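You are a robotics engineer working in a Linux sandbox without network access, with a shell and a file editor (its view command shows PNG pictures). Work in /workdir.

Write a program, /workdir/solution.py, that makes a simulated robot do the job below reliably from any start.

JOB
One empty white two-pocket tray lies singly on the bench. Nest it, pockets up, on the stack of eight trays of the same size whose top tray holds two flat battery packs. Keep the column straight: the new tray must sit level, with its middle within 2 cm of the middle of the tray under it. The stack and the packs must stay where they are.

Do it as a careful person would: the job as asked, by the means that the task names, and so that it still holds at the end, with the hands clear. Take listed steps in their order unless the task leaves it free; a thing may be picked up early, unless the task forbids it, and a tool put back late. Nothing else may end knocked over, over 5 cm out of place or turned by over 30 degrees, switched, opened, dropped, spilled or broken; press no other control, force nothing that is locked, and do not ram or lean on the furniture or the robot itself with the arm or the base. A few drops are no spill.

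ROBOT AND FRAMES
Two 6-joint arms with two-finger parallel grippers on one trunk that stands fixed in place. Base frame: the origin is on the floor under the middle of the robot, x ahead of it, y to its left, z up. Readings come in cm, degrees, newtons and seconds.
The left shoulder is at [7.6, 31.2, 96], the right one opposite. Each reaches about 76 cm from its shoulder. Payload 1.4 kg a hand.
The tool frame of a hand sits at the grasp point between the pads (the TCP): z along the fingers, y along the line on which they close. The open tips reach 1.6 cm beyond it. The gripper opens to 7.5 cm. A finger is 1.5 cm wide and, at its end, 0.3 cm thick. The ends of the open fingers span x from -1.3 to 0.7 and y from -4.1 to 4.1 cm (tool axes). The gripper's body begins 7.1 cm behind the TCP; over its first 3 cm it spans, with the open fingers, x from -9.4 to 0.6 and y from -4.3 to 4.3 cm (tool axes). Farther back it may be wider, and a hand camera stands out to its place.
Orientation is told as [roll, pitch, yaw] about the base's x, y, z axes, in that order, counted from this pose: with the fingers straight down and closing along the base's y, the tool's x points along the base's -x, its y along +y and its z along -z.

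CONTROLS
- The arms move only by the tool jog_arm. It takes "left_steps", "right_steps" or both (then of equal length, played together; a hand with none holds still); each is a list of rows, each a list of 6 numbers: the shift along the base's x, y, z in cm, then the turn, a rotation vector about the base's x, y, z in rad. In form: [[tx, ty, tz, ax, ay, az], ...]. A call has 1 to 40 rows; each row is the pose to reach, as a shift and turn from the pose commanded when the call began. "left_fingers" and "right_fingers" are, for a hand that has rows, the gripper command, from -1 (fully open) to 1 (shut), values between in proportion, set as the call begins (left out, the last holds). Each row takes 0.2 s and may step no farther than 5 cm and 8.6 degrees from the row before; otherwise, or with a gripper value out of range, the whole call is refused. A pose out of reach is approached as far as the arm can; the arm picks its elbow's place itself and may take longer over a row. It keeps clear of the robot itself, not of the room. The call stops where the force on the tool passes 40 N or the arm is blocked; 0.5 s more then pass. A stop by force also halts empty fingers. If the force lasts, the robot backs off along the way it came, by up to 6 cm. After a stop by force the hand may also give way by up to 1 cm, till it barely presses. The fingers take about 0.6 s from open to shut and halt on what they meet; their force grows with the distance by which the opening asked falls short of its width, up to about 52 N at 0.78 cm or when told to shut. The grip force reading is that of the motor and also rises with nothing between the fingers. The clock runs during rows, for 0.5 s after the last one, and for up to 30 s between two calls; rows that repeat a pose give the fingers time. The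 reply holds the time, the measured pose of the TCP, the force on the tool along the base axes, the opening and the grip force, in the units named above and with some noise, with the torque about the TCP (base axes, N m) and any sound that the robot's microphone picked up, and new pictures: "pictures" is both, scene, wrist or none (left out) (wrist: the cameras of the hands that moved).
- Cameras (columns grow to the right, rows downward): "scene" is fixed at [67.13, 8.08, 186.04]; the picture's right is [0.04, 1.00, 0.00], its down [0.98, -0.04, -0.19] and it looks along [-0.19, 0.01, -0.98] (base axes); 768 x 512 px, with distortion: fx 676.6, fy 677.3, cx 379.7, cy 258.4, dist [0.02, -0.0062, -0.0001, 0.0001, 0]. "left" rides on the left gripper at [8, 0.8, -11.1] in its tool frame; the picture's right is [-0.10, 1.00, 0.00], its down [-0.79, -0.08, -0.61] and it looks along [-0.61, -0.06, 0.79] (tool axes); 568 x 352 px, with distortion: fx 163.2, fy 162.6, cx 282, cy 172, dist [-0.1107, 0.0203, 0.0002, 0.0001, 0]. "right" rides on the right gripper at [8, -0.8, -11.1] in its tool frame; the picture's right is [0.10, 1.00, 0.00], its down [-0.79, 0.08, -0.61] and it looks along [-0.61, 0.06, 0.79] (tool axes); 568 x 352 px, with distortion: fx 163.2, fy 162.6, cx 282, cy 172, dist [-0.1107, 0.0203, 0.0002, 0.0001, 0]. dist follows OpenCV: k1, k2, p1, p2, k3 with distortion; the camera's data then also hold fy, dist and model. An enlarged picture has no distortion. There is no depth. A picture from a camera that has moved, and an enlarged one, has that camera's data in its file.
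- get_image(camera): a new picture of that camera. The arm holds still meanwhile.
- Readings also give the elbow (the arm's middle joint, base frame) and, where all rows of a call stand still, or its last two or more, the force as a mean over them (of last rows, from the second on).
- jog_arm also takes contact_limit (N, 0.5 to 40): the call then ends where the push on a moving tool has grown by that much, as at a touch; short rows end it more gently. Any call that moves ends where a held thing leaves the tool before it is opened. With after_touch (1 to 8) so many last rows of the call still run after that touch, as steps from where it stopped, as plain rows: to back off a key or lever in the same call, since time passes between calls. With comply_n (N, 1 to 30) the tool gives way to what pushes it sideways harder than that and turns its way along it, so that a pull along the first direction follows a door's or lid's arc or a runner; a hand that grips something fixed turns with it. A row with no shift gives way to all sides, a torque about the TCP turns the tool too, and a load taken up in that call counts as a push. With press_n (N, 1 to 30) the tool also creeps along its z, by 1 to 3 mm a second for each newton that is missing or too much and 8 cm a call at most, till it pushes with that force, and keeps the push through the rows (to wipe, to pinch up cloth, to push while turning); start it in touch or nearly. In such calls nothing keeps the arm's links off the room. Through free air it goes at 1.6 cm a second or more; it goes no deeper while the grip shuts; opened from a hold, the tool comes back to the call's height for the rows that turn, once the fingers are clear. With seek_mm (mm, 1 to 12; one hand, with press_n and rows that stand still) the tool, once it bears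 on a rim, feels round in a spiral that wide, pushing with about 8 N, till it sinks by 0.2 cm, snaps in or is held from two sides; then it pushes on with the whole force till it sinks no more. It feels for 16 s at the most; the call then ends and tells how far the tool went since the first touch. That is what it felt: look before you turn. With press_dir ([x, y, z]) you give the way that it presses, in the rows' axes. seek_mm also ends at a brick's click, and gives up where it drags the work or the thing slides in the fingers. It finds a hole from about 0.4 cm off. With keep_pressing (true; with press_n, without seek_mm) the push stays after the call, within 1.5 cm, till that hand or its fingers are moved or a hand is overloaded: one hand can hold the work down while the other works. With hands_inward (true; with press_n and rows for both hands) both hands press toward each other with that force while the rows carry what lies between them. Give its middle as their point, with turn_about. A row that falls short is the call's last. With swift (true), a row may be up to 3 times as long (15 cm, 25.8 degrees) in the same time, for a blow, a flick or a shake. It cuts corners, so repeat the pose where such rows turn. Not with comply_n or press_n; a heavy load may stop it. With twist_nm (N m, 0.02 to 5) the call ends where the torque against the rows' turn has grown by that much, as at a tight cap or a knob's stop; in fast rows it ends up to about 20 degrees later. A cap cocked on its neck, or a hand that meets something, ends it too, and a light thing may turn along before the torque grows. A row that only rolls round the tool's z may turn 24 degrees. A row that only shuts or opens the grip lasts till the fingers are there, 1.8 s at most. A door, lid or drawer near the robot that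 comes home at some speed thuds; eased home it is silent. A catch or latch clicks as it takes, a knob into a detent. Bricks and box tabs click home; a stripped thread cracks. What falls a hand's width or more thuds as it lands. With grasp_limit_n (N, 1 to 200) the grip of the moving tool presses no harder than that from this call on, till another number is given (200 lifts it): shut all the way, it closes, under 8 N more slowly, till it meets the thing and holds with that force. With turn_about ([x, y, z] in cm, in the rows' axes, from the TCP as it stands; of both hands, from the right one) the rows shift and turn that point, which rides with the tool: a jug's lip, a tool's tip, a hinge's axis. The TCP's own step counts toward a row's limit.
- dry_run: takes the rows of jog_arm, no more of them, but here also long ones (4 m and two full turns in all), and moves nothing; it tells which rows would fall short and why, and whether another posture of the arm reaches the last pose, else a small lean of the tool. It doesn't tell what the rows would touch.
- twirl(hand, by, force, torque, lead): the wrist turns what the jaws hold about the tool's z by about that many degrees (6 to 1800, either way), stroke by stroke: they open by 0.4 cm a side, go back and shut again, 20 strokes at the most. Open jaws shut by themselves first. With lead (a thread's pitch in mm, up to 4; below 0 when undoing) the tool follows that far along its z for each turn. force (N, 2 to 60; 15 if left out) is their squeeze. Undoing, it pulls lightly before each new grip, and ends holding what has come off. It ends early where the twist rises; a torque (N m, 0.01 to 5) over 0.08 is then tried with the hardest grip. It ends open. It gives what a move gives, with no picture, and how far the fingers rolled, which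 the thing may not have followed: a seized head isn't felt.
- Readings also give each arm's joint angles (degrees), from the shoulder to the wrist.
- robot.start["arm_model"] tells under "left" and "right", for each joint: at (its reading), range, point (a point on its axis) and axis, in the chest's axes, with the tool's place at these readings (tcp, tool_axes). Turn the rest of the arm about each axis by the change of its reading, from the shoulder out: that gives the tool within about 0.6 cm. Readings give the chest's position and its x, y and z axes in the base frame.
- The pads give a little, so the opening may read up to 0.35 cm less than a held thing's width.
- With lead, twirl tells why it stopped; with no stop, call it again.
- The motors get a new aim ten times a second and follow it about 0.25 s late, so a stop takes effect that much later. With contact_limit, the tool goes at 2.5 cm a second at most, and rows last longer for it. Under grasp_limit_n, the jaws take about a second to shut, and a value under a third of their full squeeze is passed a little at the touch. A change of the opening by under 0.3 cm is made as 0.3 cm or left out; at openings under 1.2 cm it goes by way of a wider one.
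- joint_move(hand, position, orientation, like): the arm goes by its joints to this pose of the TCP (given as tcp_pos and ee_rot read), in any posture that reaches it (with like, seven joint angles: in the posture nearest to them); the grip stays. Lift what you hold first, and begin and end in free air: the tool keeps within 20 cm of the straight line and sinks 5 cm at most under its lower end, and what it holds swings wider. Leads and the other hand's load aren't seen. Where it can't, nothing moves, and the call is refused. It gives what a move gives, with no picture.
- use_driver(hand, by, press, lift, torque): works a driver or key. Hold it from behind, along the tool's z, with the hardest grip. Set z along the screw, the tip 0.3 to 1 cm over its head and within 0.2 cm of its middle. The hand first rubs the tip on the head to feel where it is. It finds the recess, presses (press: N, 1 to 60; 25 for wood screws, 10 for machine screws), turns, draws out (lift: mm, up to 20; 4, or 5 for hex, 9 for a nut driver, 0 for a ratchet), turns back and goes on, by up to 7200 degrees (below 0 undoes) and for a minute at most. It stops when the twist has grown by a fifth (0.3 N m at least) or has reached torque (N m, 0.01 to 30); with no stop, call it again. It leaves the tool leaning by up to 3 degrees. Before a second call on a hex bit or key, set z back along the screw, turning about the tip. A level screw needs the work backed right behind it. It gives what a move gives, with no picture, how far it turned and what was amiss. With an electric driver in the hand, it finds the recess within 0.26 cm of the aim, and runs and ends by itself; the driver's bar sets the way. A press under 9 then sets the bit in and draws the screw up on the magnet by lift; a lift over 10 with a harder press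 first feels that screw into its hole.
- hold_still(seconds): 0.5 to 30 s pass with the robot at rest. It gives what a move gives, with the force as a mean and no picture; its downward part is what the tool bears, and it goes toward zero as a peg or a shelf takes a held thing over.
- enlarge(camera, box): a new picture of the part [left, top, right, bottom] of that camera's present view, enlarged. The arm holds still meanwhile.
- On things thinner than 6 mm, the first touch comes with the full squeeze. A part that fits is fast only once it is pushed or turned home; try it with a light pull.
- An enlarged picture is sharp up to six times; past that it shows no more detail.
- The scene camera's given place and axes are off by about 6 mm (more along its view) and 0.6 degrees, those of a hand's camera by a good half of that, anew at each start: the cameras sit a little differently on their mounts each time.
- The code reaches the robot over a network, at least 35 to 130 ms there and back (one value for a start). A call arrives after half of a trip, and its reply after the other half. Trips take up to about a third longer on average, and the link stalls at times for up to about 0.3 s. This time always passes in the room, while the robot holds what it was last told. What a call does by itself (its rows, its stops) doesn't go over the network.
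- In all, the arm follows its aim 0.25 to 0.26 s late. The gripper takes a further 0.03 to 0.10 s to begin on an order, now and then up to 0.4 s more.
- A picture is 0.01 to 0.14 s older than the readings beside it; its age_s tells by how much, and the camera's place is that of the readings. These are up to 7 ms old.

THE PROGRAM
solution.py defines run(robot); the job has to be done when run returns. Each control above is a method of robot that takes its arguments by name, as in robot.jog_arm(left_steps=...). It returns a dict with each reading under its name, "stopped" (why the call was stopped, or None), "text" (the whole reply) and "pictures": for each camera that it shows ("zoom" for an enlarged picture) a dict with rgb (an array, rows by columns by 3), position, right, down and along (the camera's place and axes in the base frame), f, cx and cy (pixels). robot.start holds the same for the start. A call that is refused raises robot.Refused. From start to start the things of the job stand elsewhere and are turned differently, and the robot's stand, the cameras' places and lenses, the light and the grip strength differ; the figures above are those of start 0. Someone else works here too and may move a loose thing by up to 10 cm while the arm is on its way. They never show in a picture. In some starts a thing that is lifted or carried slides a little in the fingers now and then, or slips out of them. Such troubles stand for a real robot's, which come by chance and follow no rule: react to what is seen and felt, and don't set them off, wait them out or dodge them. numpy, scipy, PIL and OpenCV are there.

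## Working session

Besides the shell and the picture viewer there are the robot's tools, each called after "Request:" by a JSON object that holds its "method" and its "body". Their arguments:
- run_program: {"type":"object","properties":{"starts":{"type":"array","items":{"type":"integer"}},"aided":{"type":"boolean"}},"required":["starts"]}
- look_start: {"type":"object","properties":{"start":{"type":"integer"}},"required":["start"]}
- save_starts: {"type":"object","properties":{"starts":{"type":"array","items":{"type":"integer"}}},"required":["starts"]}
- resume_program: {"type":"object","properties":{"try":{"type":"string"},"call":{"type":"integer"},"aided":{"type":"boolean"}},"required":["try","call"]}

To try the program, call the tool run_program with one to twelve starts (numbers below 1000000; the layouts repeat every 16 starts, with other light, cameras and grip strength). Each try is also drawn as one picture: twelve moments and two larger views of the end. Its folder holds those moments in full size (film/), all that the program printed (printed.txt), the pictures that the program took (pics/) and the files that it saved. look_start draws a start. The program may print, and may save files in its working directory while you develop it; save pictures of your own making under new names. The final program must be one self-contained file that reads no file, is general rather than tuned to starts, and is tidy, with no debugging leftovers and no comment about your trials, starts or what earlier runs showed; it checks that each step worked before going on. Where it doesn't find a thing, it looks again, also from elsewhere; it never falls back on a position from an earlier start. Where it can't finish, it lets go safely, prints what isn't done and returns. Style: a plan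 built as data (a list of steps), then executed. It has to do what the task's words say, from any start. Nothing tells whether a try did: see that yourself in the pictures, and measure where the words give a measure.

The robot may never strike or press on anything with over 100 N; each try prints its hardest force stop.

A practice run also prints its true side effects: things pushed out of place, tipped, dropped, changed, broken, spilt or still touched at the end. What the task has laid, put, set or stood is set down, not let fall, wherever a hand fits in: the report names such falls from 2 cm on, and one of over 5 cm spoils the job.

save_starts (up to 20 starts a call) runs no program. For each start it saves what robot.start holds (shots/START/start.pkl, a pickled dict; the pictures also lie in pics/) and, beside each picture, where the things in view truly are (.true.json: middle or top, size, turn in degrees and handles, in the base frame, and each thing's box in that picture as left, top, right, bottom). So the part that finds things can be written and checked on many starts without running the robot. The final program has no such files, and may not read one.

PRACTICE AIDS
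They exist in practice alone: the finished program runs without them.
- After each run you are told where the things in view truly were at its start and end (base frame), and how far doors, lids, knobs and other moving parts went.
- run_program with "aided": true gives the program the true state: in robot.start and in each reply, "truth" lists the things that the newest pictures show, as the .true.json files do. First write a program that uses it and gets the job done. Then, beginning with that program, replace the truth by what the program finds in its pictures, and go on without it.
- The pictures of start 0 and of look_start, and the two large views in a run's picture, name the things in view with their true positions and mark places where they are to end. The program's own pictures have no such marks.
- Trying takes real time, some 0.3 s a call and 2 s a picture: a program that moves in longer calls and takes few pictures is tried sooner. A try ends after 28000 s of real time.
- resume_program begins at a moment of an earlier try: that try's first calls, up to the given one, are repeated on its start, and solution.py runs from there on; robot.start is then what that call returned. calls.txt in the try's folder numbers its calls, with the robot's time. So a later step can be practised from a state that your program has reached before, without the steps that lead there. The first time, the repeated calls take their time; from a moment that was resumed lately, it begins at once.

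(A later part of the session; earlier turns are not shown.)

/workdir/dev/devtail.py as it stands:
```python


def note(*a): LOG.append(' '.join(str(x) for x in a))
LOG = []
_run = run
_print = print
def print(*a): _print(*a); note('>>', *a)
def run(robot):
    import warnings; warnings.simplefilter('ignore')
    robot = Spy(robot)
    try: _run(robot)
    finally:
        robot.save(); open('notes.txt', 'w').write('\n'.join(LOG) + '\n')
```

```bash
cd /workdir && cat dev/p2_search.py dev/p3_arm.py
```

```text
CELL = 0.5                          # of the maps on which whole pictures are searched
MAP_X, MAP_Y = np.meshgrid(np.arange(5, 115, CELL), np.arange(-80, 85, CELL), indexing="ij")


def whiteness(view, height):
    """The picture laid onto a level plane: 1 where white, 0 where dark, NaN where unseen."""
    values = view.sample(view.blue, np.stack([MAP_X, MAP_Y, np.full_like(MAP_X, height)], axis=-1))
    return np.clip((values / np.nanpercentile(values, 95) - 0.5) / 0.2, 0, 1)


def mean_under(image, mask):
    return cv2.filter2D(image.astype(np.float32), -1, (mask / mask.sum()).astype(np.float32))


def sweep(rate, foot, count):
    """The best places of a level tray, as rate(along, inset) scores a stencil of it on the map."""
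    x, y = np.mgrid[-50:51, -50:51] * CELL
    yaws = np.radians(np.arange(-90, 90, 3))
    scores = []
    for yaw in yaws:
        along, across = x * np.cos(yaw) + y * np.sin(yaw), y * np.cos(yaw) - x * np.sin(yaw)
        scores.append(rate(along, np.minimum(HALF[0] - np.abs(along), HALF[1] - np.abs(across))))
    best, which = np.max(scores, axis=0), np.argmax(scores, axis=0)
    places = []
    for _ in range(count):
        cell = np.unravel_index(np.argmax(best), best.shape)
        places.append(pose([MAP_X[cell], MAP_Y[cell], foot], yaw=yaws[which[cell]]))
        best[np.hypot(MAP_X - MAP_X[cell], MAP_Y - MAP_Y[cell]) < 4] = -np.inf
    return places


def empty_tray_places(view, foot, count=6):
    """Where an all-white patch of the tray's size has darker surroundings."""
    white = np.nan_to_num(whiteness(view, foot + 1.0) - 0.5)

    def rate(_, inset):
        return (mean_under(white, inset > 0.5) + mean_under(white, np.abs(inset - 1.5) < 1)
                - 2 * mean_under(white, np.abs(inset + 1.5) < 1))
    return sweep(rate, foot, count)


def packed_tray_places(view, foot, count=4):
    """Where a white rim and divider enclose a dark-framed pack in each pocket."""
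    white = np.nan_to_num(whiteness(view, foot + 1.0))
    frames = cv2.morphologyEx(white, cv2.MORPH_BLACKHAT, np.ones((9, 9), np.uint8))

    def rate(along, inset):
        near, far = (mean_under(frames, (sign * along > 0.7) & (inset > 1.3)) for sign in (-1, 1))
        walls = mean_under(white, (inset > 0) & ((inset < 1.3) | (np.abs(along) < 0.6)))
        beside = mean_under(white, np.abs(inset + 1.0) < 0.7)
        return 4 * np.minimum(near, far).clip(0, 0.2) + 2 * walls - 0.5 * beside
    return sweep(rate, foot, count)


def darkness(view, T):
    """The share of each pocket that is dark, as the packs' frames are."""
    floor = view.sample(view.grey, apply(T, POCKETS))
    return (floor < 0.55 * np.median(np.nan_to_num(floor))).mean(axis=(1, 2))


# ----------------------------------------------------------------------------------- arms

DOWNWARD = np.diag([-1.0, 1.0, -1.0])       # the tool's axes where its orientation reads zero
FULL_OPENING = 7.5
SQUEEZE = 28                                # newtons


class Setback(Exception):
    """A step did not work as it should."""


def tool_axes(yaw_deg, lean_deg=0.0):
    """Fingers down, leaning away from the side of the hand's camera."""
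    return turn([0, 0, np.radians(yaw_deg)]) @ turn([0, -np.radians(lean_deg), 0]) @ DOWNWARD


def within(step, shift, angle_deg):
    return np.linalg.norm(step[:3]) <= shift and np.linalg.norm(step[3:]) <= np.radians(angle_deg)


class Reach:
    """An arm's kinematics, to tell which poses it can take with room to spare."""

    SPARE = np.radians([3, 3, 10, 4, 4, 5])

    def __init__(self, model, chest):
        joints = [i for i, (low, high) in enumerate(model["range"]) if high > low]
        self.home = np.radians(model["at"])[joints]
        self.low, self.high = np.radians(model["range"])[joints].T + np.outer([1, -1], self.SPARE)
        self.points = apply(chest, model["point"])[joints]
        self.axes = unit(np.array(model["axis"])[joints] @ chest[:3, :3].T)
        axes = Rotation.from_matrix(np.transpose(model["tool_axes"])).as_matrix()
        self.tool = chest @ pose(model["tcp"], axes)

    def forward(self, angles):
        T, points, axes = np.eye(4), [], []
        turns = turn(self.axes * (angles - self.home)[:, None])
        for point, axis, rotation in zip(self.points, self.axes, turns):
            points.append(apply(T, point))
            axes.append(T[:3, :3] @ axis)
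            T = T @ pose(point - rotation @ point, rotation)
        T = T @ self.tool
        return T, np.c_[np.cross(axes, T[:3, 3] - points), axes].T

    def solve(self, target):
        angles, scale = self.home, np.array([1, 1, 1, 20, 20, 20])
        for _ in range(40):
            T, jacobian = self.forward(angles)
            error = step_between(T, target)
            if within(error, 0.05, 0.2):
                return angles
            J = jacobian * scale[:, None]
            change = np.linalg.solve(J.T @ J + 0.5 * np.eye(len(angles)), J.T @ (error * scale))
            angles = np.clip(angles + change / max(1, np.abs(change).max() / 0.3), self.low, self.high)
        return None

    def covers(self, *targets):
        return all(self.solve(target) is not None for target in targets)
```

```bash
cd /workdir && cat dev/p4_hand.py
```

```text
class Hand:
    """One arm, steered by its readings."""

    SILHOUETTE = [[x, side * y, z] for side in (-1, 1)      # of the gripper in its own camera
                  for x, y, z in [(0.7, 4.2, 1.8), (1.5, 7.3, -6.5), (0, 3.5, -10.5)]]

    def __init__(self, robot, name, reading, parking):
        self.robot, self.name, self.reading, self.parking = robot, name, reading, parking
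        chest = pose(reading["chest position"], np.transpose(reading["chest axes"]))
        self.reach = Reach(reading["arm_model"][name], chest)
        self.command = self.pose        # the soft joints keep the arm a little off it

    @property
    def pose(self):
        rotation = Rotation.from_euler("xyz", self.reading[f"{self.name}_ee_rot"], degrees=True)
        return pose(self.reading[f"{self.name}_tcp_pos"], rotation.as_matrix() @ DOWNWARD)

    @property
    def opening(self):
        return self.reading[f"{self.name}_gripper_width"]

    @property
    def parked(self):
        return within(step_between(self.pose, self.parking), 3, 10)

    def jog(self, step, stride=2.0, pause=0, opening=None, **options):
        """Shifts the command by the step, easing in and out."""
        count = max(np.linalg.norm(step[:3]) / stride, np.degrees(np.linalg.norm(step[3:])) / 5)
        count = int(np.clip(np.ceil(count), 1, 40 - pause))
        shares = (1 - np.cos(np.pi * np.arange(1, count + 1) / count)) / 2
        options[f"{self.name}_steps"] = np.outer(np.r_[shares, np.ones(pause)], step).tolist()
        if opening is not None:
            options[f"{self.name}_fingers"] = float(1 - 2 * opening / FULL_OPENING)
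        lead = step_between(self.pose, self.command)
        try:
            self.reading.update(self.robot.jog_arm(**options))
        except self.robot.Refused as refusal:
            raise Setback(f"a move of the {self.name} arm was refused: {refusal}") from refusal
        if self.reading["stopped"]:
            self.command = self.pose
            raise Setback(self.reading["stopped"])
        fell_short = "out of reach" in self.reading["text"]
        self.command = nudged(self.pose, lead) if fell_short else nudged(self.command, step)

    def move(self, target, **options):
        self.jog(step_between(self.pose, target), **options)

    def settle(self, target, shift=0.1, angle_deg=0.3, tries=4, **options):
        """Moves until the readings agree with the target."""
        for _ in range(tries):
            self.move(target, **options)
            if within(step_between(self.pose, target), shift, angle_deg):
                return

    def sink(self, depth):
        """Goes straight down by the depth, or until it bears lightly on something."""
        goal = self.pose[2, 3] - depth
        for _ in range(3):
            if self.pose[2, 3] > goal + 0.05:
                self.jog(np.array([0, 0, goal - self.pose[2, 3], 0, 0, 0]), stride=0.3)

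    def rest_at(self, target):
        """Commands the target with no allowance for a load, which then rests on what is below."""
        self.jog(step_between(self.command, target), stride=0.3)

    def set_fingers(self, opening):
        self.jog(np.zeros(6), pause=3, opening=opening, grasp_limit_n=SQUEEZE)

    def look(self):
        view = View(self.robot.get_image(camera=self.name)["pictures"][self.name])
        view.hide(apply(self.pose, self.SILHOUETTE))
        return view
```

```bash
cd /workdir && cat dev/p5_job.py
```

```text
# ------------------------------------------------------------------------------------ job

WALL = 0.7                          # inset of the middle of the rim's wall
TIPS = 0.3                          # the fingertips' height where they span the flange too
OVER_FLANGE = (1.0, 1.7)            # the openings of such a grip; on the wall alone it is less
EMPTY = 0.5                         # the fingers hold nothing below this opening
ASTRIDE = 3.6                       # the opening with which they come down over the rim
CAMERA = (8.9, 0.0, -12.3)          # the middle of a hand's camera in the tool's frame
GAP = 4.0                           # kept between the stack and what passes beside it
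LIFT = 2.0                          # of a tray carried over the bench
OVER = 3.0                          # above its seat, as the tray comes over the stack
SEAT_DEPTH = HEIGHT - PITCH
ROUNDS = 20


def shifted(T, x=0.0, y=0.0, z=0.0):
    return nudged(T, np.array([x, y, z, 0, 0, 0]))


def levelled(T, foot):
    return pose([T[0, 3], T[1, 3], foot], yaw=yaw_of(T))


def rim_grip(side_deg, lean_deg):
    """The tool's pose in the tray's frame as it pinches the middle of the near short rim."""
    lean = np.radians(lean_deg)
    height = TIPS + 1.6 * np.cos(lean) + 0.3 * np.sin(lean)
    return pose([WALL - HALF[0], 0, height], tool_axes(side_deg, lean_deg))


def hover_over(hand, target):
    """A pose in reach from which the hand's camera sees the tray, or None."""
    choices = (shifted(target, x=-back, z=10.0) for back in (0, 3, 6, 9))
    return next((T for T in choices if hand.reach.covers(shifted(T, x=1))), None)


def fit_from_hand(view, guess, swing_deg, shift):
    """The tray as a hand's camera sees it, which may point off by the swing."""
    lever = guess[:3, 3] - view.origin
    swing = np.r_[np.cross(np.eye(3), lever).T, np.eye(3)] * np.radians(swing_deg)
    return fit_tray(view, guess, np.c_[swing, spread(shift, 0.6 * shift, 0.3, 1.5 * shift)], Outline)


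class Job:
    """What is known of the scene, and the steps that change it. Poses are the scene camera's."""

    def __init__(self, robot):
        self.robot = robot
        reading = dict(robot.start)
        self.left = Hand(robot, "left", reading, pose([25, 45, 98], DOWNWARD))
        self.right = Hand(robot, "right", reading, pose([22, -38, 102], DOWNWARD))
        self.overview = None
        self.stack = None           # the pose of its top tray
        self.tray = None
        self.sighted = None         # the tray's pose as the hand's own camera has it
        self.hold = None            # the tray's pose in the frame of the hand that holds it
        self.origin = None          # where that hand took it from
        self.regrips_left = 2

    # What follows from the poses.

    @property
    def seat(self):
        return self.stack @ pose([0, 0, PITCH])

    @property
    def bench(self):
        return self.stack[2, 3] - (STACKED - 1) * PITCH

    @property
    def seated(self):
        """Whether all four corners have sunk into the tray below."""
        offset = inverse(self.seat) @ self.tray
        return (np.abs(corners(offset)[:, 2]).max() < 0.65 * SEAT_DEPTH
                and np.linalg.norm(offset[:2, 3]) < 1.0)

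    def above_stack(self, T):
        offset = (inverse(self.seat) @ T)[:3, 3]
        return offset[2] > -1.5 and (np.abs(offset[:2]) < HALF).all()

    def in_base(self, T):
        return shifted(T, z=BENCH - self.bench)

    def beside_stack(self, T):
        """T, moved to the left as far as it takes to keep the gap."""
        nearest = apply(inverse(self.stack), corners(T))[:, 1].min()
        return shifted(T, y=max(HALF[1] + GAP - nearest, 0))

    def way_up(self, T):
        """The tray's way from T to a level pose higher than the stack."""
        lifted = shifted(T, z=LIFT)
        if not self.above_stack(T):
            lifted = self.beside_stack(lifted)
        high = pose([*lifted[:2, 3], self.seat[2, 3] + OVER], self.seat[:3, :3])
        return [shifted(T, z=LIFT), lifted, high if self.above_stack(T) else self.beside_stack(high)]

    def workable(self, hand, grip, poses):
        """Whether the hand can take the tray at the first pose and bring it to the others."""
        tools = [self.in_base(T) @ grip for T in poses]
        camera = apply(inverse(self.stack) @ poses[0] @ grip, CAMERA)
        clearance = np.linalg.norm(np.r_[np.abs(camera[:2]) - HALF, camera[2] - HEIGHT].clip(0))
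        return (clearance > GAP and hand.reach.covers(*(shifted(T, x=1) for T in tools))
                and hover_over(hand, tools[0]) is not None)

    def nesting_grip(self, T):
        poses = [T, *self.way_up(T), shifted(self.seat, z=OVER), self.seat]
        poses += [shifted(T, x=1, y=1.5, z=0.5) for T in poses]     # room for corrections
        grips = (rim_grip(90, lean) for lean in (30, 36))
        return next((grip for grip in grips if self.workable(self.right, grip, poses)), None)

    def handover_place(self):
        for back in (5, 7, 9):
            place = self.beside_stack(levelled(shifted(self.stack, x=-back), self.bench))
            if self.nesting_grip(shifted(place, x=0.3, y=0.7)) is not None:
                return place
        raise Setback("the right hand reaches no place beside the stack")

    def fetching_grip(self, place):
        for side, lean in ((-90, 0), (-90, 15), (-90, 30), (90, 0)):
            if self.workable(self.left, rim_grip(side, lean), [self.tray, place]):
                return rim_grip(side, lean)
        raise Setback("the tray lies out of reach")

    # Looking.

    def zoom(self, T, margin=2.5):
        box = self.overview.box_round(np.r_[corners(T, margin), corners(T, margin, 4.0)])
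        if min(box[2] - box[0], box[3] - box[1]) < 20:
            return self.overview
        return View(self.robot.enlarge(camera="scene", box=box)["pictures"]["zoom"])

    def best_fit(self, guesses, doubt, margin):
        """The best supported of the fits to a close view, fitted again to a closer one."""
        view = self.zoom(guesses[0], margin)
        fit = max((fit_tray(view, guess, doubt, Section) for guess in guesses),
                  key=lambda fit: fit.found.sum())
        return fit_tray(self.zoom(fit.pose), fit.pose, spread(0.3, 0.5, 0.6, 0.6), Section)

    def stack_in_view(self):
        places = packed_tray_places(self.overview, BENCH + (STACKED - 1) * PITCH)
        fit = self.best_fit(places, spread(1.5, 1.0, 0.7, 2.0), margin=6)
        note('stack', fit.found.sum(), fit.sides, fp(fit.pose), darkness(self.overview, fit.pose).round(2))
        packed = darkness(self.overview, fit.pose).min() > 0.04
        enough = 0.7 if self.stack is None else 0.95       # a half-covered stack fits less well
        return fit.pose if fit.share > enough and fit.sides >= 4 and packed else None

    def tray_on_bench(self):
        for place in empty_tray_places(self.overview, self.bench):
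            fit = fit_tray(self.overview, place, spread(1.0, 0.3, 0.5, 2.0), Outline)
            if fit.share > 0.75 and fit.sides >= 3:
                fit = fit_tray(self.zoom(fit.pose), fit.pose, spread(0.4, 0.5, 0.7, 0.7), Section)
                note('bench', round(fit.share, 2), fit.sides, fp(fit.pose), darkness(self.overview, fit.pose).round(2))
                if fit.share > 0.7:
                    return levelled(fit.pose, self.bench)
        return None

    def tray_at_stack(self):
        """The tray where it lies on the stack or leans against it."""
        guesses = [self.seat @ pose([x, y, 0.2]) for y in (0, 4, 8, 12) for x in (0, -4)]
        for slope in np.radians([8, 16, 24, 32, 40]):
            foot = HALF[1] + min(2 * HALF[1] * np.cos(slope), STACKED * PITCH / np.tan(slope))
            middle = [foot - HALF[1] * np.cos(slope), HALF[1] * np.sin(slope) - STACKED * PITCH]
            guesses += [self.seat @ pose([x, *middle], turn([-slope, 0, 0])) for x in (0, -4, -8)]
        for near, margin in ((guesses[:1], 2.5), (guesses[4:] + guesses[:4], 22)):
            fit = self.best_fit(near, spread(1.5, 0.5, 2.5, 3.0), margin)
            note('at stack', round(fit.share, 2), fit.sides, fp(inverse(self.seat) @ fit.pose), darkness(self.overview, fit.pose).round(2))
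            if fit.share > 0.7 and fit.sides >= 4 and darkness(self.overview, fit.pose).max() < 0.04:
                return fit.pose
        return None

    def tray_from_hand(self):
        """Looks over the bench with the left hand's camera."""
        for y in (45, 25):
            self.left.move(pose([28, y, 104], tool_axes(-90)), stride=3)
            view = self.left.look()
            for place in empty_tray_places(view, BENCH):
                fit = fit_from_hand(view, place, 3.0, 2.0)
                note('lookout', round(fit.share, 2), fit.sides, fp(fit.pose))
                if fit.share > 0.8 and fit.sides >= 3:
                    return levelled(fit.pose, self.bench)
        return None

    def survey(self):
        """Finds the stack and the tray, with both arms out of the way."""
        self.park()
        self.overview = View(self.robot.get_image(camera="scene")["pictures"]["scene"])
        stack = self.stack_in_view()
        if stack is None and self.stack is None:
            raise Setback("the stack with the two packs was not found")
        searches = [self.tray_on_bench, self.tray_at_stack, self.tray_from_hand]
        if stack is None:
            searches[:2] = searches[1::-1]
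        else:
            self.stack = stack
        self.tray = next((T for T in (search() for search in searches) if T is not None), None)
        note('truth', self.robot.tray())
        if self.tray is None:
            raise Setback("the empty tray was not found")

    def sight(self, hand, swing_deg, shift, share, sides):
        fit = fit_from_hand(hand.look(), self.sighted, swing_deg, shift)
        note('sight', round(fit.share, 2), fit.sides, fs(step_between(self.sighted, fit.pose)))
        if fit.share < share or fit.sides < sides:
            raise Setback("the tray is no longer where it was seen")
        self.sighted = fit.pose

    def measure(self, hand, shift):
        """Measures the held tray, which may also have slid in the fingers."""
        view = self.zoom(self.tray)
        fit = fit_tray(view, self.tray, spread(shift, 0.7 * shift, 2 * shift, 2 * shift), Section)
        if fit.found.sum() < 26:
            wide = fit_tray(view, self.tray, spread(1.5, 1.2, 4.0, 4.0), Section)
            fit = max(fit, wide, key=lambda fit: fit.found.sum())
        note('  m', fit.found.sum(), round(fit.doubt, 2), 'chg', fs(step_between(self.tray, fit.pose)), '| rel', fp(inverse(self.seat) @ fit.pose), '|', self.robot.tray(), hand.opening)
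        if fit.found.sum() < 18 or fit.sides < 3:
            raise Setback("the held tray was lost from sight")
        self.tray, self.hold = fit.pose, inverse(hand.pose) @ fit.pose

    # Moving.

    def park(self):
        for hand in (self.right, self.left):
            if not hand.parked:
                hand.move(hand.parking, stride=3)

    def follow(self, hand):
        if hand.opening < EMPTY:
            raise Setback("the tray slipped out of the fingers")
        self.tray = hand.pose @ self.hold

    def bring(self, hand, T, **options):
        hand.settle(T @ inverse(self.hold), **options)
        self.follow(hand)

    def approach(self, hand, grip):
        self.sighted = self.in_base(self.tray)
        hand.settle(hover_over(hand, self.sighted @ grip), tries=2, stride=3, opening=ASTRIDE)
        self.sight(hand, swing_deg=3.0, shift=1.2, share=0.6, sides=2)
        hand.settle(shifted(self.sighted @ grip, z=3.2), tries=3)
        self.sight(hand, swing_deg=0.7, shift=0.3, share=0.72, sides=2)

    def pinch(self, hand, grip):
        """Closes a little lower each time, until the opening shows that the flange is held too."""
        height, on_flange = 0.9, False
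        hand.settle(shifted(self.sighted @ grip, z=height), angle_deg=0.5, contact_limit=20)
        while height > -1.6:
            hand.set_fingers(0)
            note('pinch', round(height, 2), hand.opening, hand.reading[hand.name + '_grasp_force'], 'off', fs(step_between(self.sighted @ grip, hand.pose)), 'lead', fs(step_between(hand.pose, hand.command)))
            width = hand.opening
            if width > OVER_FLANGE[1] or (width < EMPTY and height < 0):
                break
            if width > OVER_FLANGE[0] and on_flange:
                self.sight(hand, swing_deg=1.0, shift=0.7, share=0.6, sides=1)
                self.origin, self.hold = self.tray, inverse(hand.pose) @ self.tray
                return
            on_flange = width > OVER_FLANGE[0]
            depth = 0.2 if on_flange else 0.3 if width > EMPTY else 0.8
            hand.set_fingers(ASTRIDE)
            hand.sink(depth)
            height -= depth
        raise Setback("the fingers did not get hold of the rim")

    def carry_to(self, hand, place):
        start, step = self.tray, step_between(self.tray, place)
        self.bring(hand, shifted(start, z=LIFT), tries=2)
        for share in np.linspace(0, 1, 2 + int(np.degrees(np.linalg.norm(step[3:])) / 15)):
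            self.bring(hand, self.beside_stack(shifted(nudged(start, share * step), z=LIFT)), tries=1)

    def set_down(self, hand, place):
        self.bring(hand, shifted(place, z=0.6), tries=3)
        hand.rest_at(place @ inverse(self.hold))
        self.follow(hand)

    def lift(self, hand):
        """Lifts the tray clear, and higher only if the grip has held or no better one is to be had."""
        *low, high = self.way_up(self.tray)
        for T in low:
            self.bring(hand, T, shift=0.3, angle_deg=0.7, tries=2, stride=1.5)
        if hand.opening < OVER_FLANGE[0] and self.regrips_left:
            self.regrips_left -= 1
            raise Setback("the flange slid out of the grip")
        self.bring(hand, high, shift=0.3, angle_deg=0.7, tries=2, stride=1.5)
        self.measure(hand, 1.0)

    def carry_over_stack(self, hand):
        self.bring(hand, self.way_up(self.tray)[-1], tries=1)
        self.bring(hand, shifted(self.seat, z=OVER), tries=2, stride=1.5)
        self.measure(hand, 0.6)

    def align(self, hand, target):
        for _ in range(4):
            self.bring(hand, target, shift=0.05, angle_deg=0.12)
            self.measure(hand, 0.3)
            error = np.abs(corners(self.tray) - corners(target)).max(axis=0)
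            if (error < (0.2, 0.15, 0.4)).all() or self.seated:
                return

    def work_in(self, hand):
        """Eases the tray that rests on the rim toward its seat; True once it has sunk in."""
        most = np.array([0.4, 0.4, 0, *np.radians([0.7, 0.7, 1.0])])
        for _ in range(7):
            self.follow(hand)
            self.measure(hand, 0.3)
            if self.seated or tilt_of(inverse(self.seat) @ self.tray) > np.radians(2):
                break
            error = step_between(self.tray, self.seat)
            step = np.clip(error * [2, 2, 0, 1, 1, 2], -most, most)
            slid = nudged(self.tray, step * [1, 1, 0, 0, 0, 1]) @ inverse(self.hold)
            hand.jog(step_between(hand.pose, slid) + step * [0, 0, 0, 1, 1, 0], stride=0.2)
        return self.seated

    def lower_into_stack(self, hand):
        for x, y in ((0, 0), (0, 0), (-0.15, 0.1), (0.15, -0.1)):
            aim = self.seat @ pose([x, y, 0])
            self.align(hand, shifted(aim, z=1.0))
            if self.seated:
                return
            note('lead', fs(step_between(hand.pose, hand.command)))
            hand.jog(np.array([0, 0, -0.8, 0, 0, 0]), stride=0.3)
            hand.rest_at(aim @ inverse(self.hold))
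            note('down')
            if self.work_in(hand):
                return
        raise Setback("the tray would not sink into the one below")

    def let_go(self, hand):
        hand.rest_at(hand.pose)
        hand.set_fingers(ASTRIDE)
        self.hold = None
        if hand.opening < OVER_FLANGE[1]:
            raise Setback("the fingers did not open")

    def withdraw(self, hand):
        hand.move(shifted(hand.pose, z=3.5))
        hand.move(shifted(hand.pose, x=-3, z=max(93 - hand.pose[2, 3], 2)))
        hand.move(hand.parking, stride=3)

    def recover(self):
        """Sets down what is still held and takes the hands away."""
        for hand in (self.left, self.right):
            if hand.parked:
                continue
            if self.hold is not None and hand.opening > EMPTY:
                place = self.seat if self.above_stack(self.tray) else self.origin
                with suppress(Setback):
                    self.bring(hand, pose([*place[:2, 3], self.tray[2, 3]], place[:3, :3]), tries=1)
                    self.set_down(hand, place)
            for step in (self.let_go, self.withdraw):
                with suppress(Setback):
                    step(hand)


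def plan(job):
    """The steps that bring the tray, as it lies now, nearer to its seat: (name, action, arguments)."""
    grip = job.nesting_grip(job.tray)
    if grip is not None:
        hand = job.right
        carrying = [("lift the tray", job.lift, [hand]),
                    ("carry it over the stack", job.carry_over_stack, [hand]),
                    ("lower it into the stack", job.lower_into_stack, [hand])]
    else:
        hand, place = job.left, job.handover_place()
        grip = job.fetching_grip(place)
        carrying = [("carry the tray into the right hand's reach", job.carry_to, [hand, place]),
                    ("set it down there", job.set_down, [hand, place])]
    return [("reach for the tray", job.approach, [hand, grip]),
            ("pinch its rim", job.pinch, [hand, grip]),
            *carrying,
            ("let go", job.let_go, [hand]),
            ("take the hand away", job.withdraw, [hand])]


def run(robot):
    job = Job(robot)
    for rounds_left in range(ROUNDS, -1, -1):
        name = "look at the bench"
        try:
            job.survey()
            if job.seated:
                print("The tray is nested on the stack.")
                return
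            if rounds_left:
                for name, action, arguments in plan(job):
                    action(*arguments)
        except Setback as setback:
            print(f"Could not {name}: {setback}.")
            job.recover()
    print("Not done: the tray is not nested on the stack.")
```

```bash
cd /workdir && ls -la . dev && cat dev/build.sh; cat dev/p1_vision.py
```

```text
.:
total 76
drwxr-xr-x  8 agent agent  4096 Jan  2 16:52 .
drwxr-xr-x 22 root  root   4096 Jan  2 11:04 ..
drwxr-xr-x  2 agent agent  4096 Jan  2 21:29 __pycache__
drwxr-xr-x  2 agent agent  4096 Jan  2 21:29 dev
drwxr-xr-x  2 agent agent  4096 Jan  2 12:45 pics
drwxr-xr-x 53 agent agent  4096 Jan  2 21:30 runs
drwxr-xr-x 58 agent agent  4096 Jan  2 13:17 shots
-rw-r--r--  1 agent agent 44508 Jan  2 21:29 solution.py
drwxr-xr-x  3 agent agent  4096 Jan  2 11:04 start0

dev:
total 31288
drwxr-xr-x 2 agent agent     4096 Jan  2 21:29 .
drwxr-xr-x 8 agent agent     4096 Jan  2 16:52 ..
-rwxr-xr-x 1 agent agent      320 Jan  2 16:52 build.sh
-rw-r--r-- 1 agent agent     1010 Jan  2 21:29 cyc.py
-rw-r--r-- 1 agent agent      333 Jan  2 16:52 devtail.py
-rw-r--r-- 1 agent agent      793 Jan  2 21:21 drop.py
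-rw-r--r-- 1 agent agent     1025 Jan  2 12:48 e1.py
-rw-r--r-- 1 agent agent     2006 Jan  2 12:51 e2.py
-rw-r--r-- 1 agent agent      814 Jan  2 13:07 e3.py
-rw-r--r-- 1 agent agent     2968 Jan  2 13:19 e4.py
-rw-r--r-- 1 agent agent     3043 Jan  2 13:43 e5.py
-rw-r--r-- 1 agent agent     1211 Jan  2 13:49 e6.py
-rw-r--r-- 1 agent agent     1934 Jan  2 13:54 e7.py
-rw-r--r-- 1 agent agent     1519 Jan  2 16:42 e8.py
-rw-r--r-- 1 agent agent     2494 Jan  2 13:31 fitsec.py
-rw-r--r-- 1 agent agent 31867934 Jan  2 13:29 items.pkl
-rw-r--r-- 1 agent agent     3162 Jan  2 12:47 kin.py
-rw-r--r-- 1 agent agent     1450 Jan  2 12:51 lib0.py
-rw-r--r-- 1 agent agent      435 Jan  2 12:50 mont.py
-rw-r--r-- 1 agent agent    14197 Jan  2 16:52 p1_vision.py
-rw-r--r-- 1 agent agent     2714 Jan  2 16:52 p2_search.py
-rw-r--r-- 1 agent agent     2472 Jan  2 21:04 p3_arm.py
-rw-r--r-- 1 agent agent     3386 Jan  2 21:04 p4_hand.py
-rw-r--r-- 1 agent agent    18438 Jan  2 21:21 p5_job.py
-rw-r--r-- 1 agent agent      561 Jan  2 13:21 show.py
-rw-r--r-- 1 agent agent     1958 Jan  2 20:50 spy.py
-rw-r--r-- 1 agent agent      841 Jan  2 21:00 sumup.py
-rw-r--r-- 1 agent agent     1956 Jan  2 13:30 t1.py
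-rw-r--r-- 1 agent agent      965 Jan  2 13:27 t2.py
-rw-r--r-- 1 agent agent     1033 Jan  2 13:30 t3.py
-rw-r--r-- 1 agent agent     2118 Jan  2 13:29 t4.py
-rw-r--r-- 1 agent agent     1035 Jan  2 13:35 t5.py
-rw-r--r-- 1 agent agent     1263 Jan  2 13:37 t6.py
-rw-r--r-- 1 agent agent      794 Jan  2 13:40 t7.py
-rw-r--r-- 1 agent agent     1276 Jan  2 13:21 v0.py
#!/bin/bash
cd /workdir/dev
if [ "$1" = final ]; then cat p1_vision.py p2_search.py p3_arm.py p4_hand.py p5_job.py | grep -v "^ *note(" > ../solution.py
else cat p1_vision.py p2_search.py p3_arm.py p4_hand.py p5_job.py spy.py devtail.py $1 > ../solution.py; fi
python3 -m py_compile ../solution.py; wc -l ../solution.py
"""Nest the single empty tray on the stack whose top tray holds the two battery packs.

Units are cm and radians. A pose is a 4 x 4 matrix in the base frame. A tray's frame sits in
the middle of its underside, x along its length (away from the robot) and z up.
"""
from contextlib import suppress
from dataclasses import dataclass

import cv2
import numpy as np
from scipy import ndimage
from scipy.spatial.transform import Rotation

# The tray.
HALF = np.array([17.0, 12.75])      # half its length and width
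HEIGHT = 1.7
PITCH = 1.3                         # from one nested tray to the next
FLANGE = (0.0, 0.42)                # (inset from the outline, height) of the outer flange,
SHOULDER = (0.38, 1.65)             # of the rim's outer top edge
CREST = (0.6, 1.68)                 # and of the middle of the rim's top
RIM = np.array([                    # its cross-section from the outside in: inset, height, shade
    [-0.01, 0.46, 0.81], [0.20, 0.46, 0.81], [0.27, 0.50, 0.58], [0.33, 1.51, 0.65],
    [0.46, 1.68, 1.07], [0.78, 1.71, 1.07], [0.85, 1.48, 0.75], [0.95, 1.29, 0.89],
    [1.13, 1.29, 1.03], [1.25, 1.19, 0.81], [1.39, 0.31, 0.83], [1.54, 0.16, 0.93],
    [2.00, 0.16, 0.95]])
RIB = np.array([                    # the divider's, from its middle out: distance, height, shade
    [0.00, 1.25, 1.03], [0.34, 1.27, 1.00], [0.48, 0.95, 0.65], [0.80, 0.26, 0.93],
    [1.30, 0.16, 0.98]])
STACKED = 8
BENCH = 76.0                        # nominal; the fits measure the true heights


# ------------------------------------------------------------------------------- geometry

def turn(vector):
    return Rotation.from_rotvec(vector).as_matrix()


def pose(position=(0, 0, 0), rotation=None, yaw=0.0):
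    T = np.eye(4)
    T[:3, :3] = turn([0, 0, yaw]) if rotation is None else rotation
    T[:3, 3] = position
    return T


def apply(T, points):
    return np.asarray(points, float) @ T[:3, :3].T + T[:3, 3]


def inverse(T):
    return np.linalg.inv(T)


def nudged(T, step):
    """T shifted by step[:3] and turned about its own origin by step[3:], in base axes."""
    return pose(T[:3, 3] + step[:3], turn(step[3:]) @ T[:3, :3])


def step_between(A, B):
    """The step with nudged(A, step) == B."""
    return np.r_[B[:3, 3] - A[:3, 3], Rotation.from_matrix(B[:3, :3] @ A[:3, :3].T).as_rotvec()]


def yaw_of(T):
    return np.arctan2(T[1, 0], T[0, 0])


def tilt_of(T):
    return np.arccos(np.clip(T[2, 2], -1, 1))


def corners(T, margin=0.0, height=0.0):
    a, b = HALF + margin
    return apply(T, [[a, b, height], [-a, b, height], [-a, -b, height], [a, -b, height]])


def spread(shift, rise, tilt_deg, yaw_deg):
    """Columns: the one-sigma steps by which a guessed pose may be off."""
    return np.diag([shift, shift, rise, *np.radians([tilt_deg, tilt_deg, yaw_deg])])


def unit(v):
    return v / np.linalg.norm(v, axis=-1, keepdims=True)


# --------------------------------------------------------------------------------- vision

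class View:
    """A picture with its camera."""

    def __init__(self, picture):
        self.rgb = np.asarray(picture["rgb"])
        self.origin = np.array(picture["position"], float)
        axes = np.array([picture["right"], picture["down"], picture["along"]], float)
        self.axes = Rotation.from_matrix(axes).as_matrix()
        self.focal = np.array([picture["f"], picture.get("fy", picture["f"])], float)
        self.centre = np.array([picture["cx"], picture["cy"]], float)
        self.dist = np.array(picture.get("dist", np.zeros(5)), float)
        self.grey = self.rgb.astype(np.float32).mean(axis=2)
        self.blue = self.rgb[..., 2].astype(np.float32)     # parts trays best from bench and floor

    def project(self, points):
        local = (points - self.origin) @ self.axes.T
        depth = np.where(local[..., 2] > 0.5, local[..., 2], np.nan)
        x, y = local[..., 0] / depth, local[..., 1] / depth
        k1, k2, p1, p2, k3 = self.dist
        r2 = x * x + y * y
        gain = 1 + r2 * (k1 + r2 * (k2 + r2 * k3))
        gain = np.where(gain > 0.6, gain, np.nan)
        bent = np.stack([x * gain + 2 * p1 * x * y + p2 * (r2 + 2 * x * x),
                         y * gain + 2 * p2 * x * y + p1 * (r2 + 2 * y * y)], axis=-1)
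        return bent * self.focal + self.centre

    def sample(self, image, points):
        """The image's values where the points show; NaN outside the picture."""
        pixels = np.nan_to_num(self.project(points), nan=-9.0).clip(-9, 9999).astype(np.float32)
        grid = pixels.reshape(len(pixels), -1, 2)
        values = cv2.remap(image, grid, None, cv2.INTER_LINEAR,
                           borderMode=cv2.BORDER_CONSTANT, borderValue=np.nan)
        return values.reshape(points.shape[:-1])

    def hide(self, points):
        """Leaves out the part of the picture that the points span."""
        mask = np.zeros(self.grey.shape, np.uint8)
        cv2.fillConvexPoly(mask, cv2.convexHull(self.project(points).astype(np.int32)), 1)
        self.grey[mask > 0] = self.blue[mask > 0] = np.nan

    def box_round(self, points):
        pixels = self.project(points)
        size = self.rgb.shape[1::-1]
        low, high = np.nanmin(pixels, axis=0), np.nanmax(pixels, axis=0)
        return [int(v) for v in (*np.clip(low, 0, size), *np.clip(high, 0, size))]


def tray_pieces(length=2.8):
    """The tray's four sides and its divider, cut into short straight pieces."""
    middles, outward, side = [], [], []
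    for index, (axis, sign) in enumerate([(0, 1), (0, -1), (1, 1), (1, -1), (0, 0)]):
        span = HALF[1 - axis] - 1.5
        count = round(2 * span / length)
        for along in (np.arange(count) + 0.5) * 2 * span / count - span:
            middle, normal = np.zeros(3), np.zeros(3)
            middle[axis], middle[1 - axis] = sign * HALF[axis], along
            normal[axis] = sign or 1
            middles.append(middle)
            outward.append(normal)
            side.append(index)
    return np.array(middles), np.array(outward), np.array(side)


PIECES, OUTWARD, SIDE = tray_pieces()
DIVIDER = SIDE == 4
UP = np.array([0.0, 0.0, 1.0])
GRAIN = 0.04                        # spacing of the samples across a piece


def pocket_points(sign):
    x, y = np.meshgrid(sign * np.linspace(1.2, HALF[0] - 1.8, 30),
                       np.linspace(-1, 1, 44) * (HALF[1] - 1.8))
    return np.stack([x, y, np.full_like(x, 0.5)], axis=-1)


POCKETS = np.stack([pocket_points(-1), pocket_points(1)])


def on_rim(where):
    return PIECES - where[0] * OUTWARD + where[1] * UP


class Outline:
    """The tray's border against anything darker."""

    @staticmethod
    def points(eye):
        ray = on_rim(SHOULDER) - eye
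        slope = (ray * OUTWARD).sum(axis=1) / np.maximum(-ray[:, 2], 0.1)
        hidden = slope * (SHOULDER[1] - FLANGE[1]) > SHOULDER[0] - FLANGE[0]
        return np.where(hidden[:, None], on_rim(SHOULDER), on_rim(FLANGE))

    @staticmethod
    def response(profiles, pixels, angles):
        rows = []
        for profile, size in zip(np.minimum(profiles, 0.8), pixels / GRAIN):
            fall = -ndimage.gaussian_filter1d(profile, size, order=1) * size * 2.5
            inside = ndimage.minimum_filter1d(profile, int(3 * size) + 1)
            rows.append(fall * (np.roll(inside, int(3.5 * size)) > 0.42))
        return np.where(DIVIDER[:, None], np.nan, np.array(rows) / 0.25)

    channel = "blue"


class Section:
    """The light and dark bands of the rim and the divider, which show against white trays too."""

    channel = "grey"

    @staticmethod
    def points(eye):
        return np.where(DIVIDER[:, None], PIECES + RIB[0, 1] * UP, on_rim(CREST))

    @staticmethod
    def look(on_divider, angle):
        """(offset from the crest, shade) across a piece, seen along a ray that slants outward."""
        if on_divider:
            path = np.r_[RIB[::-1] * [-1, 1, 1], RIB[1:]] - [0, RIB[0, 1], 0]
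        else:
            path = RIM[::-1] * [-1, 1, 1] + [CREST[0], -CREST[1], 0]
        steps = np.linspace(0, len(path) - 1, 12 * len(path))
        out, up, shade = (np.interp(steps, np.arange(len(path)), column) for column in path.T)
        offset = out * np.cos(angle) + up * np.sin(angle)
        if angle > 0:
            seen = offset >= np.maximum.accumulate(offset)
        else:
            seen = offset <= np.minimum.accumulate(offset[::-1])[::-1]
        return offset[seen], shade[seen]

    @staticmethod
    def edges(shades, pixel):
        sigma = np.hypot(0.05, 0.5 * pixel) / GRAIN
        return np.tanh(ndimage.gaussian_filter1d(shades, sigma, order=1) * sigma * 2.5 / 0.2)

    @classmethod
    def response(cls, profiles, pixels, angles):
        span = np.arange(-50, 51) * GRAIN
        rows = []
        for profile, pixel, angle, on_divider in zip(profiles, pixels, angles, DIVIDER):
            offset, shade = cls.look(on_divider, angle)
            inside = (span > offset[0]) & (span < offset[-1] - 0.1 - pixel)
            drawn = ndimage.gaussian_filter1d(np.interp(span, offset, shade), 0.7 * pixel / GRAIN)
            model = cls.edges(drawn, pixel) * inside
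            matt = ndimage.grey_opening(np.nan_to_num(profile), size=3)      # without thin glints
            seen = cls.edges(matt, pixel)
            energy = ndimage.correlate1d(seen ** 2, inside * 1.0) + 0.15 * model @ model
            match = ndimage.correlate1d(seen, model) / np.sqrt(energy * (model @ model))
            lit = ndimage.uniform_filter1d(matt, 9) > 0.55
            rows.append(np.where(np.isfinite(profile), 2.0 * match.clip(0) ** 2 * lit, np.nan))
        return np.array(rows)


@dataclass
class Fit:
    pose: np.ndarray
    found: np.ndarray               # for each piece, whether it shows where the pose puts it
    visible: np.ndarray             # and whether it lies in the picture
    residual: np.ndarray
    doubt: float                    # how far a corner may be off

    @property
    def share(self):
        return self.found.sum() / max((self.visible | self.found).sum(), 1)

    @property
    def sides(self):
        return int((np.bincount(SIDE, self.found) >= 2).sum())


def scan(view, T, feature, reach):
    """How well each piece's feature shows at each offset, and how a step moves the pieces."""
    image = getattr(view, feature.channel)
    floor = view.sample(image, apply(T, POCKETS))
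    level = np.nanpercentile(floor, 50) if np.isfinite(floor).any() else 255.0
    points = apply(T, feature.points(apply(inverse(T), view.origin)))
    along = np.cross(UP, OUTWARD) @ T[:3, :3].T
    across = unit(np.cross(along, view.origin - points))
    count = int((reach + 2.0) / GRAIN)
    offsets = np.arange(-count, count + 1) * GRAIN
    grid = (points[:, None, None] + offsets[:, None, None] * across[:, None, None]
            + np.linspace(-1.3, 1.3, 14)[:, None] * along[:, None, None])
    profiles = view.sample(image, grid).mean(axis=2) / max(level, 1.0)
    pixel = np.linalg.norm(points - view.origin, axis=1) / view.focal[0]
    local = across @ T[:3, :3]
    angles = np.arctan2(local[:, 2], (local * OUTWARD).sum(axis=1))
    return (offsets, feature.response(profiles, pixel, angles),
            np.c_[across, np.cross(points - T[:3, 3], across)])


def likeliest_step(offsets, response, jacobian, doubt):
    """Random search, narrowing down, for the step that puts most pieces on their feature."""
    random = np.random.default_rng(0)
    effect = jacobian @ doubt
    scale = np.linalg.norm(effect, axis=1).mean()
    merit = np.nan_to_num(response).clip(0, 1.5)
    trials = 1.2 * random.standard_normal((30000, doubt.shape[1]))
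    for blur in (0.16, 0.1, 0.06, 0.035, 0.02):
        width = max(blur * scale / GRAIN, 1.0)
        table = ndimage.gaussian_filter1d(ndimage.maximum_filter1d(merit, int(width) * 2 + 1, axis=1),
                                          width, axis=1)
        columns = np.rint((trials @ effect.T - offsets[0]) / GRAIN).astype(int)
        score = table[np.arange(len(table)), columns.clip(0, len(offsets) - 1)].sum(axis=1)
        best = trials[np.argsort(0.12 * (trials ** 2).sum(axis=1) - score)[:150]]
        trials = np.repeat(best, 50, axis=0)
        trials[1:] += 2 * blur * random.standard_normal(trials[1:].shape)
    return doubt @ best[0]


def nearest_peaks(offsets, response, window):
    """The offset of each piece's strongest feature within the window; NaN where there is none."""
    values = np.nan_to_num(response)
    peak = (values > 0.35) & (values >= np.roll(values, 1, 1)) & (values > np.roll(values, -1, 1))
    peak &= np.abs(offsets) <= window[:, None]
    column = np.argmax(values * peak, axis=1).clip(1, len(offsets) - 2)
    before, top, after = (values[np.arange(len(values)), column + k] for k in (-1, 0, 1))
    fine = 0.5 * (after - before) / np.maximum(2 * top - before - after, 1e-6)
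    return np.where(peak.any(axis=1), offsets[column] + GRAIN * fine, np.nan)


def fit_tray(view, guess, doubt, feature):
    """The pose near the guess at which the picture shows a tray."""
    T = guess
    for part in (1.0, 0.3):
        jacobian = scan(view, T, feature, 0.0)[2]
        reach = 3 * part * np.linalg.norm(jacobian @ doubt, axis=1).max()
        T = nudged(T, likeliest_step(*scan(view, T, feature, min(reach, 10.0)), part * doubt))
    pixel = np.linalg.norm(apply(T, PIECES) - view.origin, axis=1) / view.focal[0]
    noise = 0.02 + 0.15 * pixel
    prior = np.linalg.inv(doubt @ doubt.T)
    for width in (6, 4, 3, 2, 2, 2):
        offsets, response, jacobian = scan(view, T, feature, 0.6)
        residual = nearest_peaks(offsets, response, 0.1 + width * noise)
        error = np.nan_to_num(residual)
        weight = np.isfinite(residual) / (noise ** 2 + (error / width * 1.5) ** 2)
        normal = jacobian.T @ (weight[:, None] * jacobian) + prior
        T = nudged(T, np.linalg.solve(normal, jacobian.T @ (weight * error) + prior @ step_between(T, guess)))
    variance = np.diag(np.linalg.inv(normal))
    return Fit(T, np.abs(np.nan_to_num(residual, nan=9.0)) < 3.5 * noise,
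               np.isfinite(response[:, len(offsets) // 2]), residual,
               np.sqrt(variance[:3].sum() + HALF[0] ** 2 * variance[3:].sum()))
```

```bash
cd /workdir && cat dev/spy.py dev/devtail.py dev/drop.py dev/sumup.py
```

```text
class Spy:
    """dev only: logs pictures and truth"""
    def __init__(s, robot):
        s.r = robot; s.start = robot.start; s.Refused = robot.Refused; s.D = []; s.truth = robot.start.get('truth', []); s.last = dict(robot.start); s.tag = ''; s.n = 0; s.T = []
    def __getattr__(s, name):
        def call(**k):
            r = getattr(s.r, name)(**k); s.n += 1
            if name == 'jog_arm':
                head = r['text'].split('time:')[0].strip()
                rows = k.get('left_steps') or k.get('right_steps')
                s.T.append(f"{s.n} {'L' if 'left_steps' in k else 'R'} n={len(rows)} {fs(np.array(rows[-1]))} | {head} | {r['stopped']} | " + ' '.join(str(r.get(('left' if 'left_steps' in k else 'right') + q)) for q in ('_tcp_pos', '_ee_rot', '_ft_force', '_gripper_width')))
                if s.n < 3: s.T.append(r['text'])
                if r['stopped'] or 'short' in r['text'] or 'reach' in r['text'] or 'sound' in r['text']: note('TEXT', s.n, r['stopped'], [l for l in r['text'].split('\n') if 'short' in l or 'reach' in l or 'sound' in l])
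            s.last.update({a: b for a, b in r.items() if a not in ('pictures', 'text')})
            if r.get('pictures'):
                for cam, p in r['pictures'].items():
                    s.D.append(dict(tag=s.tag, n=s.n, pic=p, name=cam, truth=r.get('truth', []), reading={a: b for a, b in s.last.items() if a not in ('pictures', 'text')}))
                s.truth = r.get('truth', [])
            return r
        return call
    def tray(s, name='side tray'):
        t = [x for x in s.truth if x['name'] == name]
        return f"{t[0]['centre']} {t[0]['yaw'] + 90:.0f} {t[0]['foot_top_z']}" if t else ''
    def save(s):
        open('texts.txt', 'w').write('\n'.join(s.T)); import pickle; pickle.dump(s.D, open('data.pkl', 'wb'))


def fs(step): return ' '.join(f'{v:.2f}' for v in np.r_[step[:3], np.degrees(step[3:])])
def fp(T): return fs(step_between(np.eye(4), T))


def note(*a): LOG.append(' '.join(str(x) for x in a))
LOG = []
_run = run
_print = print
def print(*a): _print(*a); note('>>', *a)
def run(robot):
    import warnings; warnings.simplefilter('ignore')
    robot = Spy(robot)
    try: _run(robot)
    finally:
        robot.save(); open('notes.txt', 'w').write('\n'.join(LOG) + '\n')
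_carry = Job.carry_over_stack
CASES = {(50.6, 17.8): (-3, 15.0, 0), (48.4, 18.3): (-4, 21.0, 0), (50.3, 22.1): (-5, 25.0, 0), (68.5, 27.7): (-2, 18.0, 8)}
def carry_over_stack(self, hand):
    if getattr(self, 'dropped', False): return _carry(self, hand)
    self.dropped = True
    c = [x for x in self.robot.start['truth'] if x['name'] == 'side tray'][0]['centre']
    x, y, yaw = CASES[min(CASES, key=lambda k: np.hypot(k[0] - c[0], k[1] - c[1]))]
    self.bring(hand, self.way_up(self.tray)[-1], tries=1)
    self.bring(hand, self.seat @ pose([x, y, OVER], yaw=np.radians(yaw)), tries=2, stride=1.5)
    hand.set_fingers(2.0); hand.jog(np.array([0, 0, 1.0, 0, 0, 0])); hand.set_fingers(0)
    self.follow(hand)
    note('still held?', hand.opening)
Job.carry_over_stack = carry_over_stack
import sys,glob,re
for d in sorted(glob.glob(f'/workdir/runs/{sys.argv[1]}_start*'),key=lambda p:int(p.split('start')[1])):
    L=open(d+'/notes.txt').read().split('\n')
    print('==',d.split('/')[-1])
    down=False
    for l in L:
        if l.startswith('down'): down=True; print('   down'); continue
        if l.startswith('lead'): print('   before',last.split('| rel')[1]); continue
        if l.startswith('  m'):
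            last=l
            if down: print('     ',l.split()[1],l.split('| rel')[1])
            continue
        down=False
        if l.startswith('pinch'): p=l; continue
        if l.startswith(('TEXT','>>','at stack','truth','lookout')): print('  ',l[:150])
        if l.startswith('sight') and float(l.split()[1])<0.85: print('  ',l)
        if l.startswith('bench') and float(l.split()[1])<0.95: print('  ',l)
```

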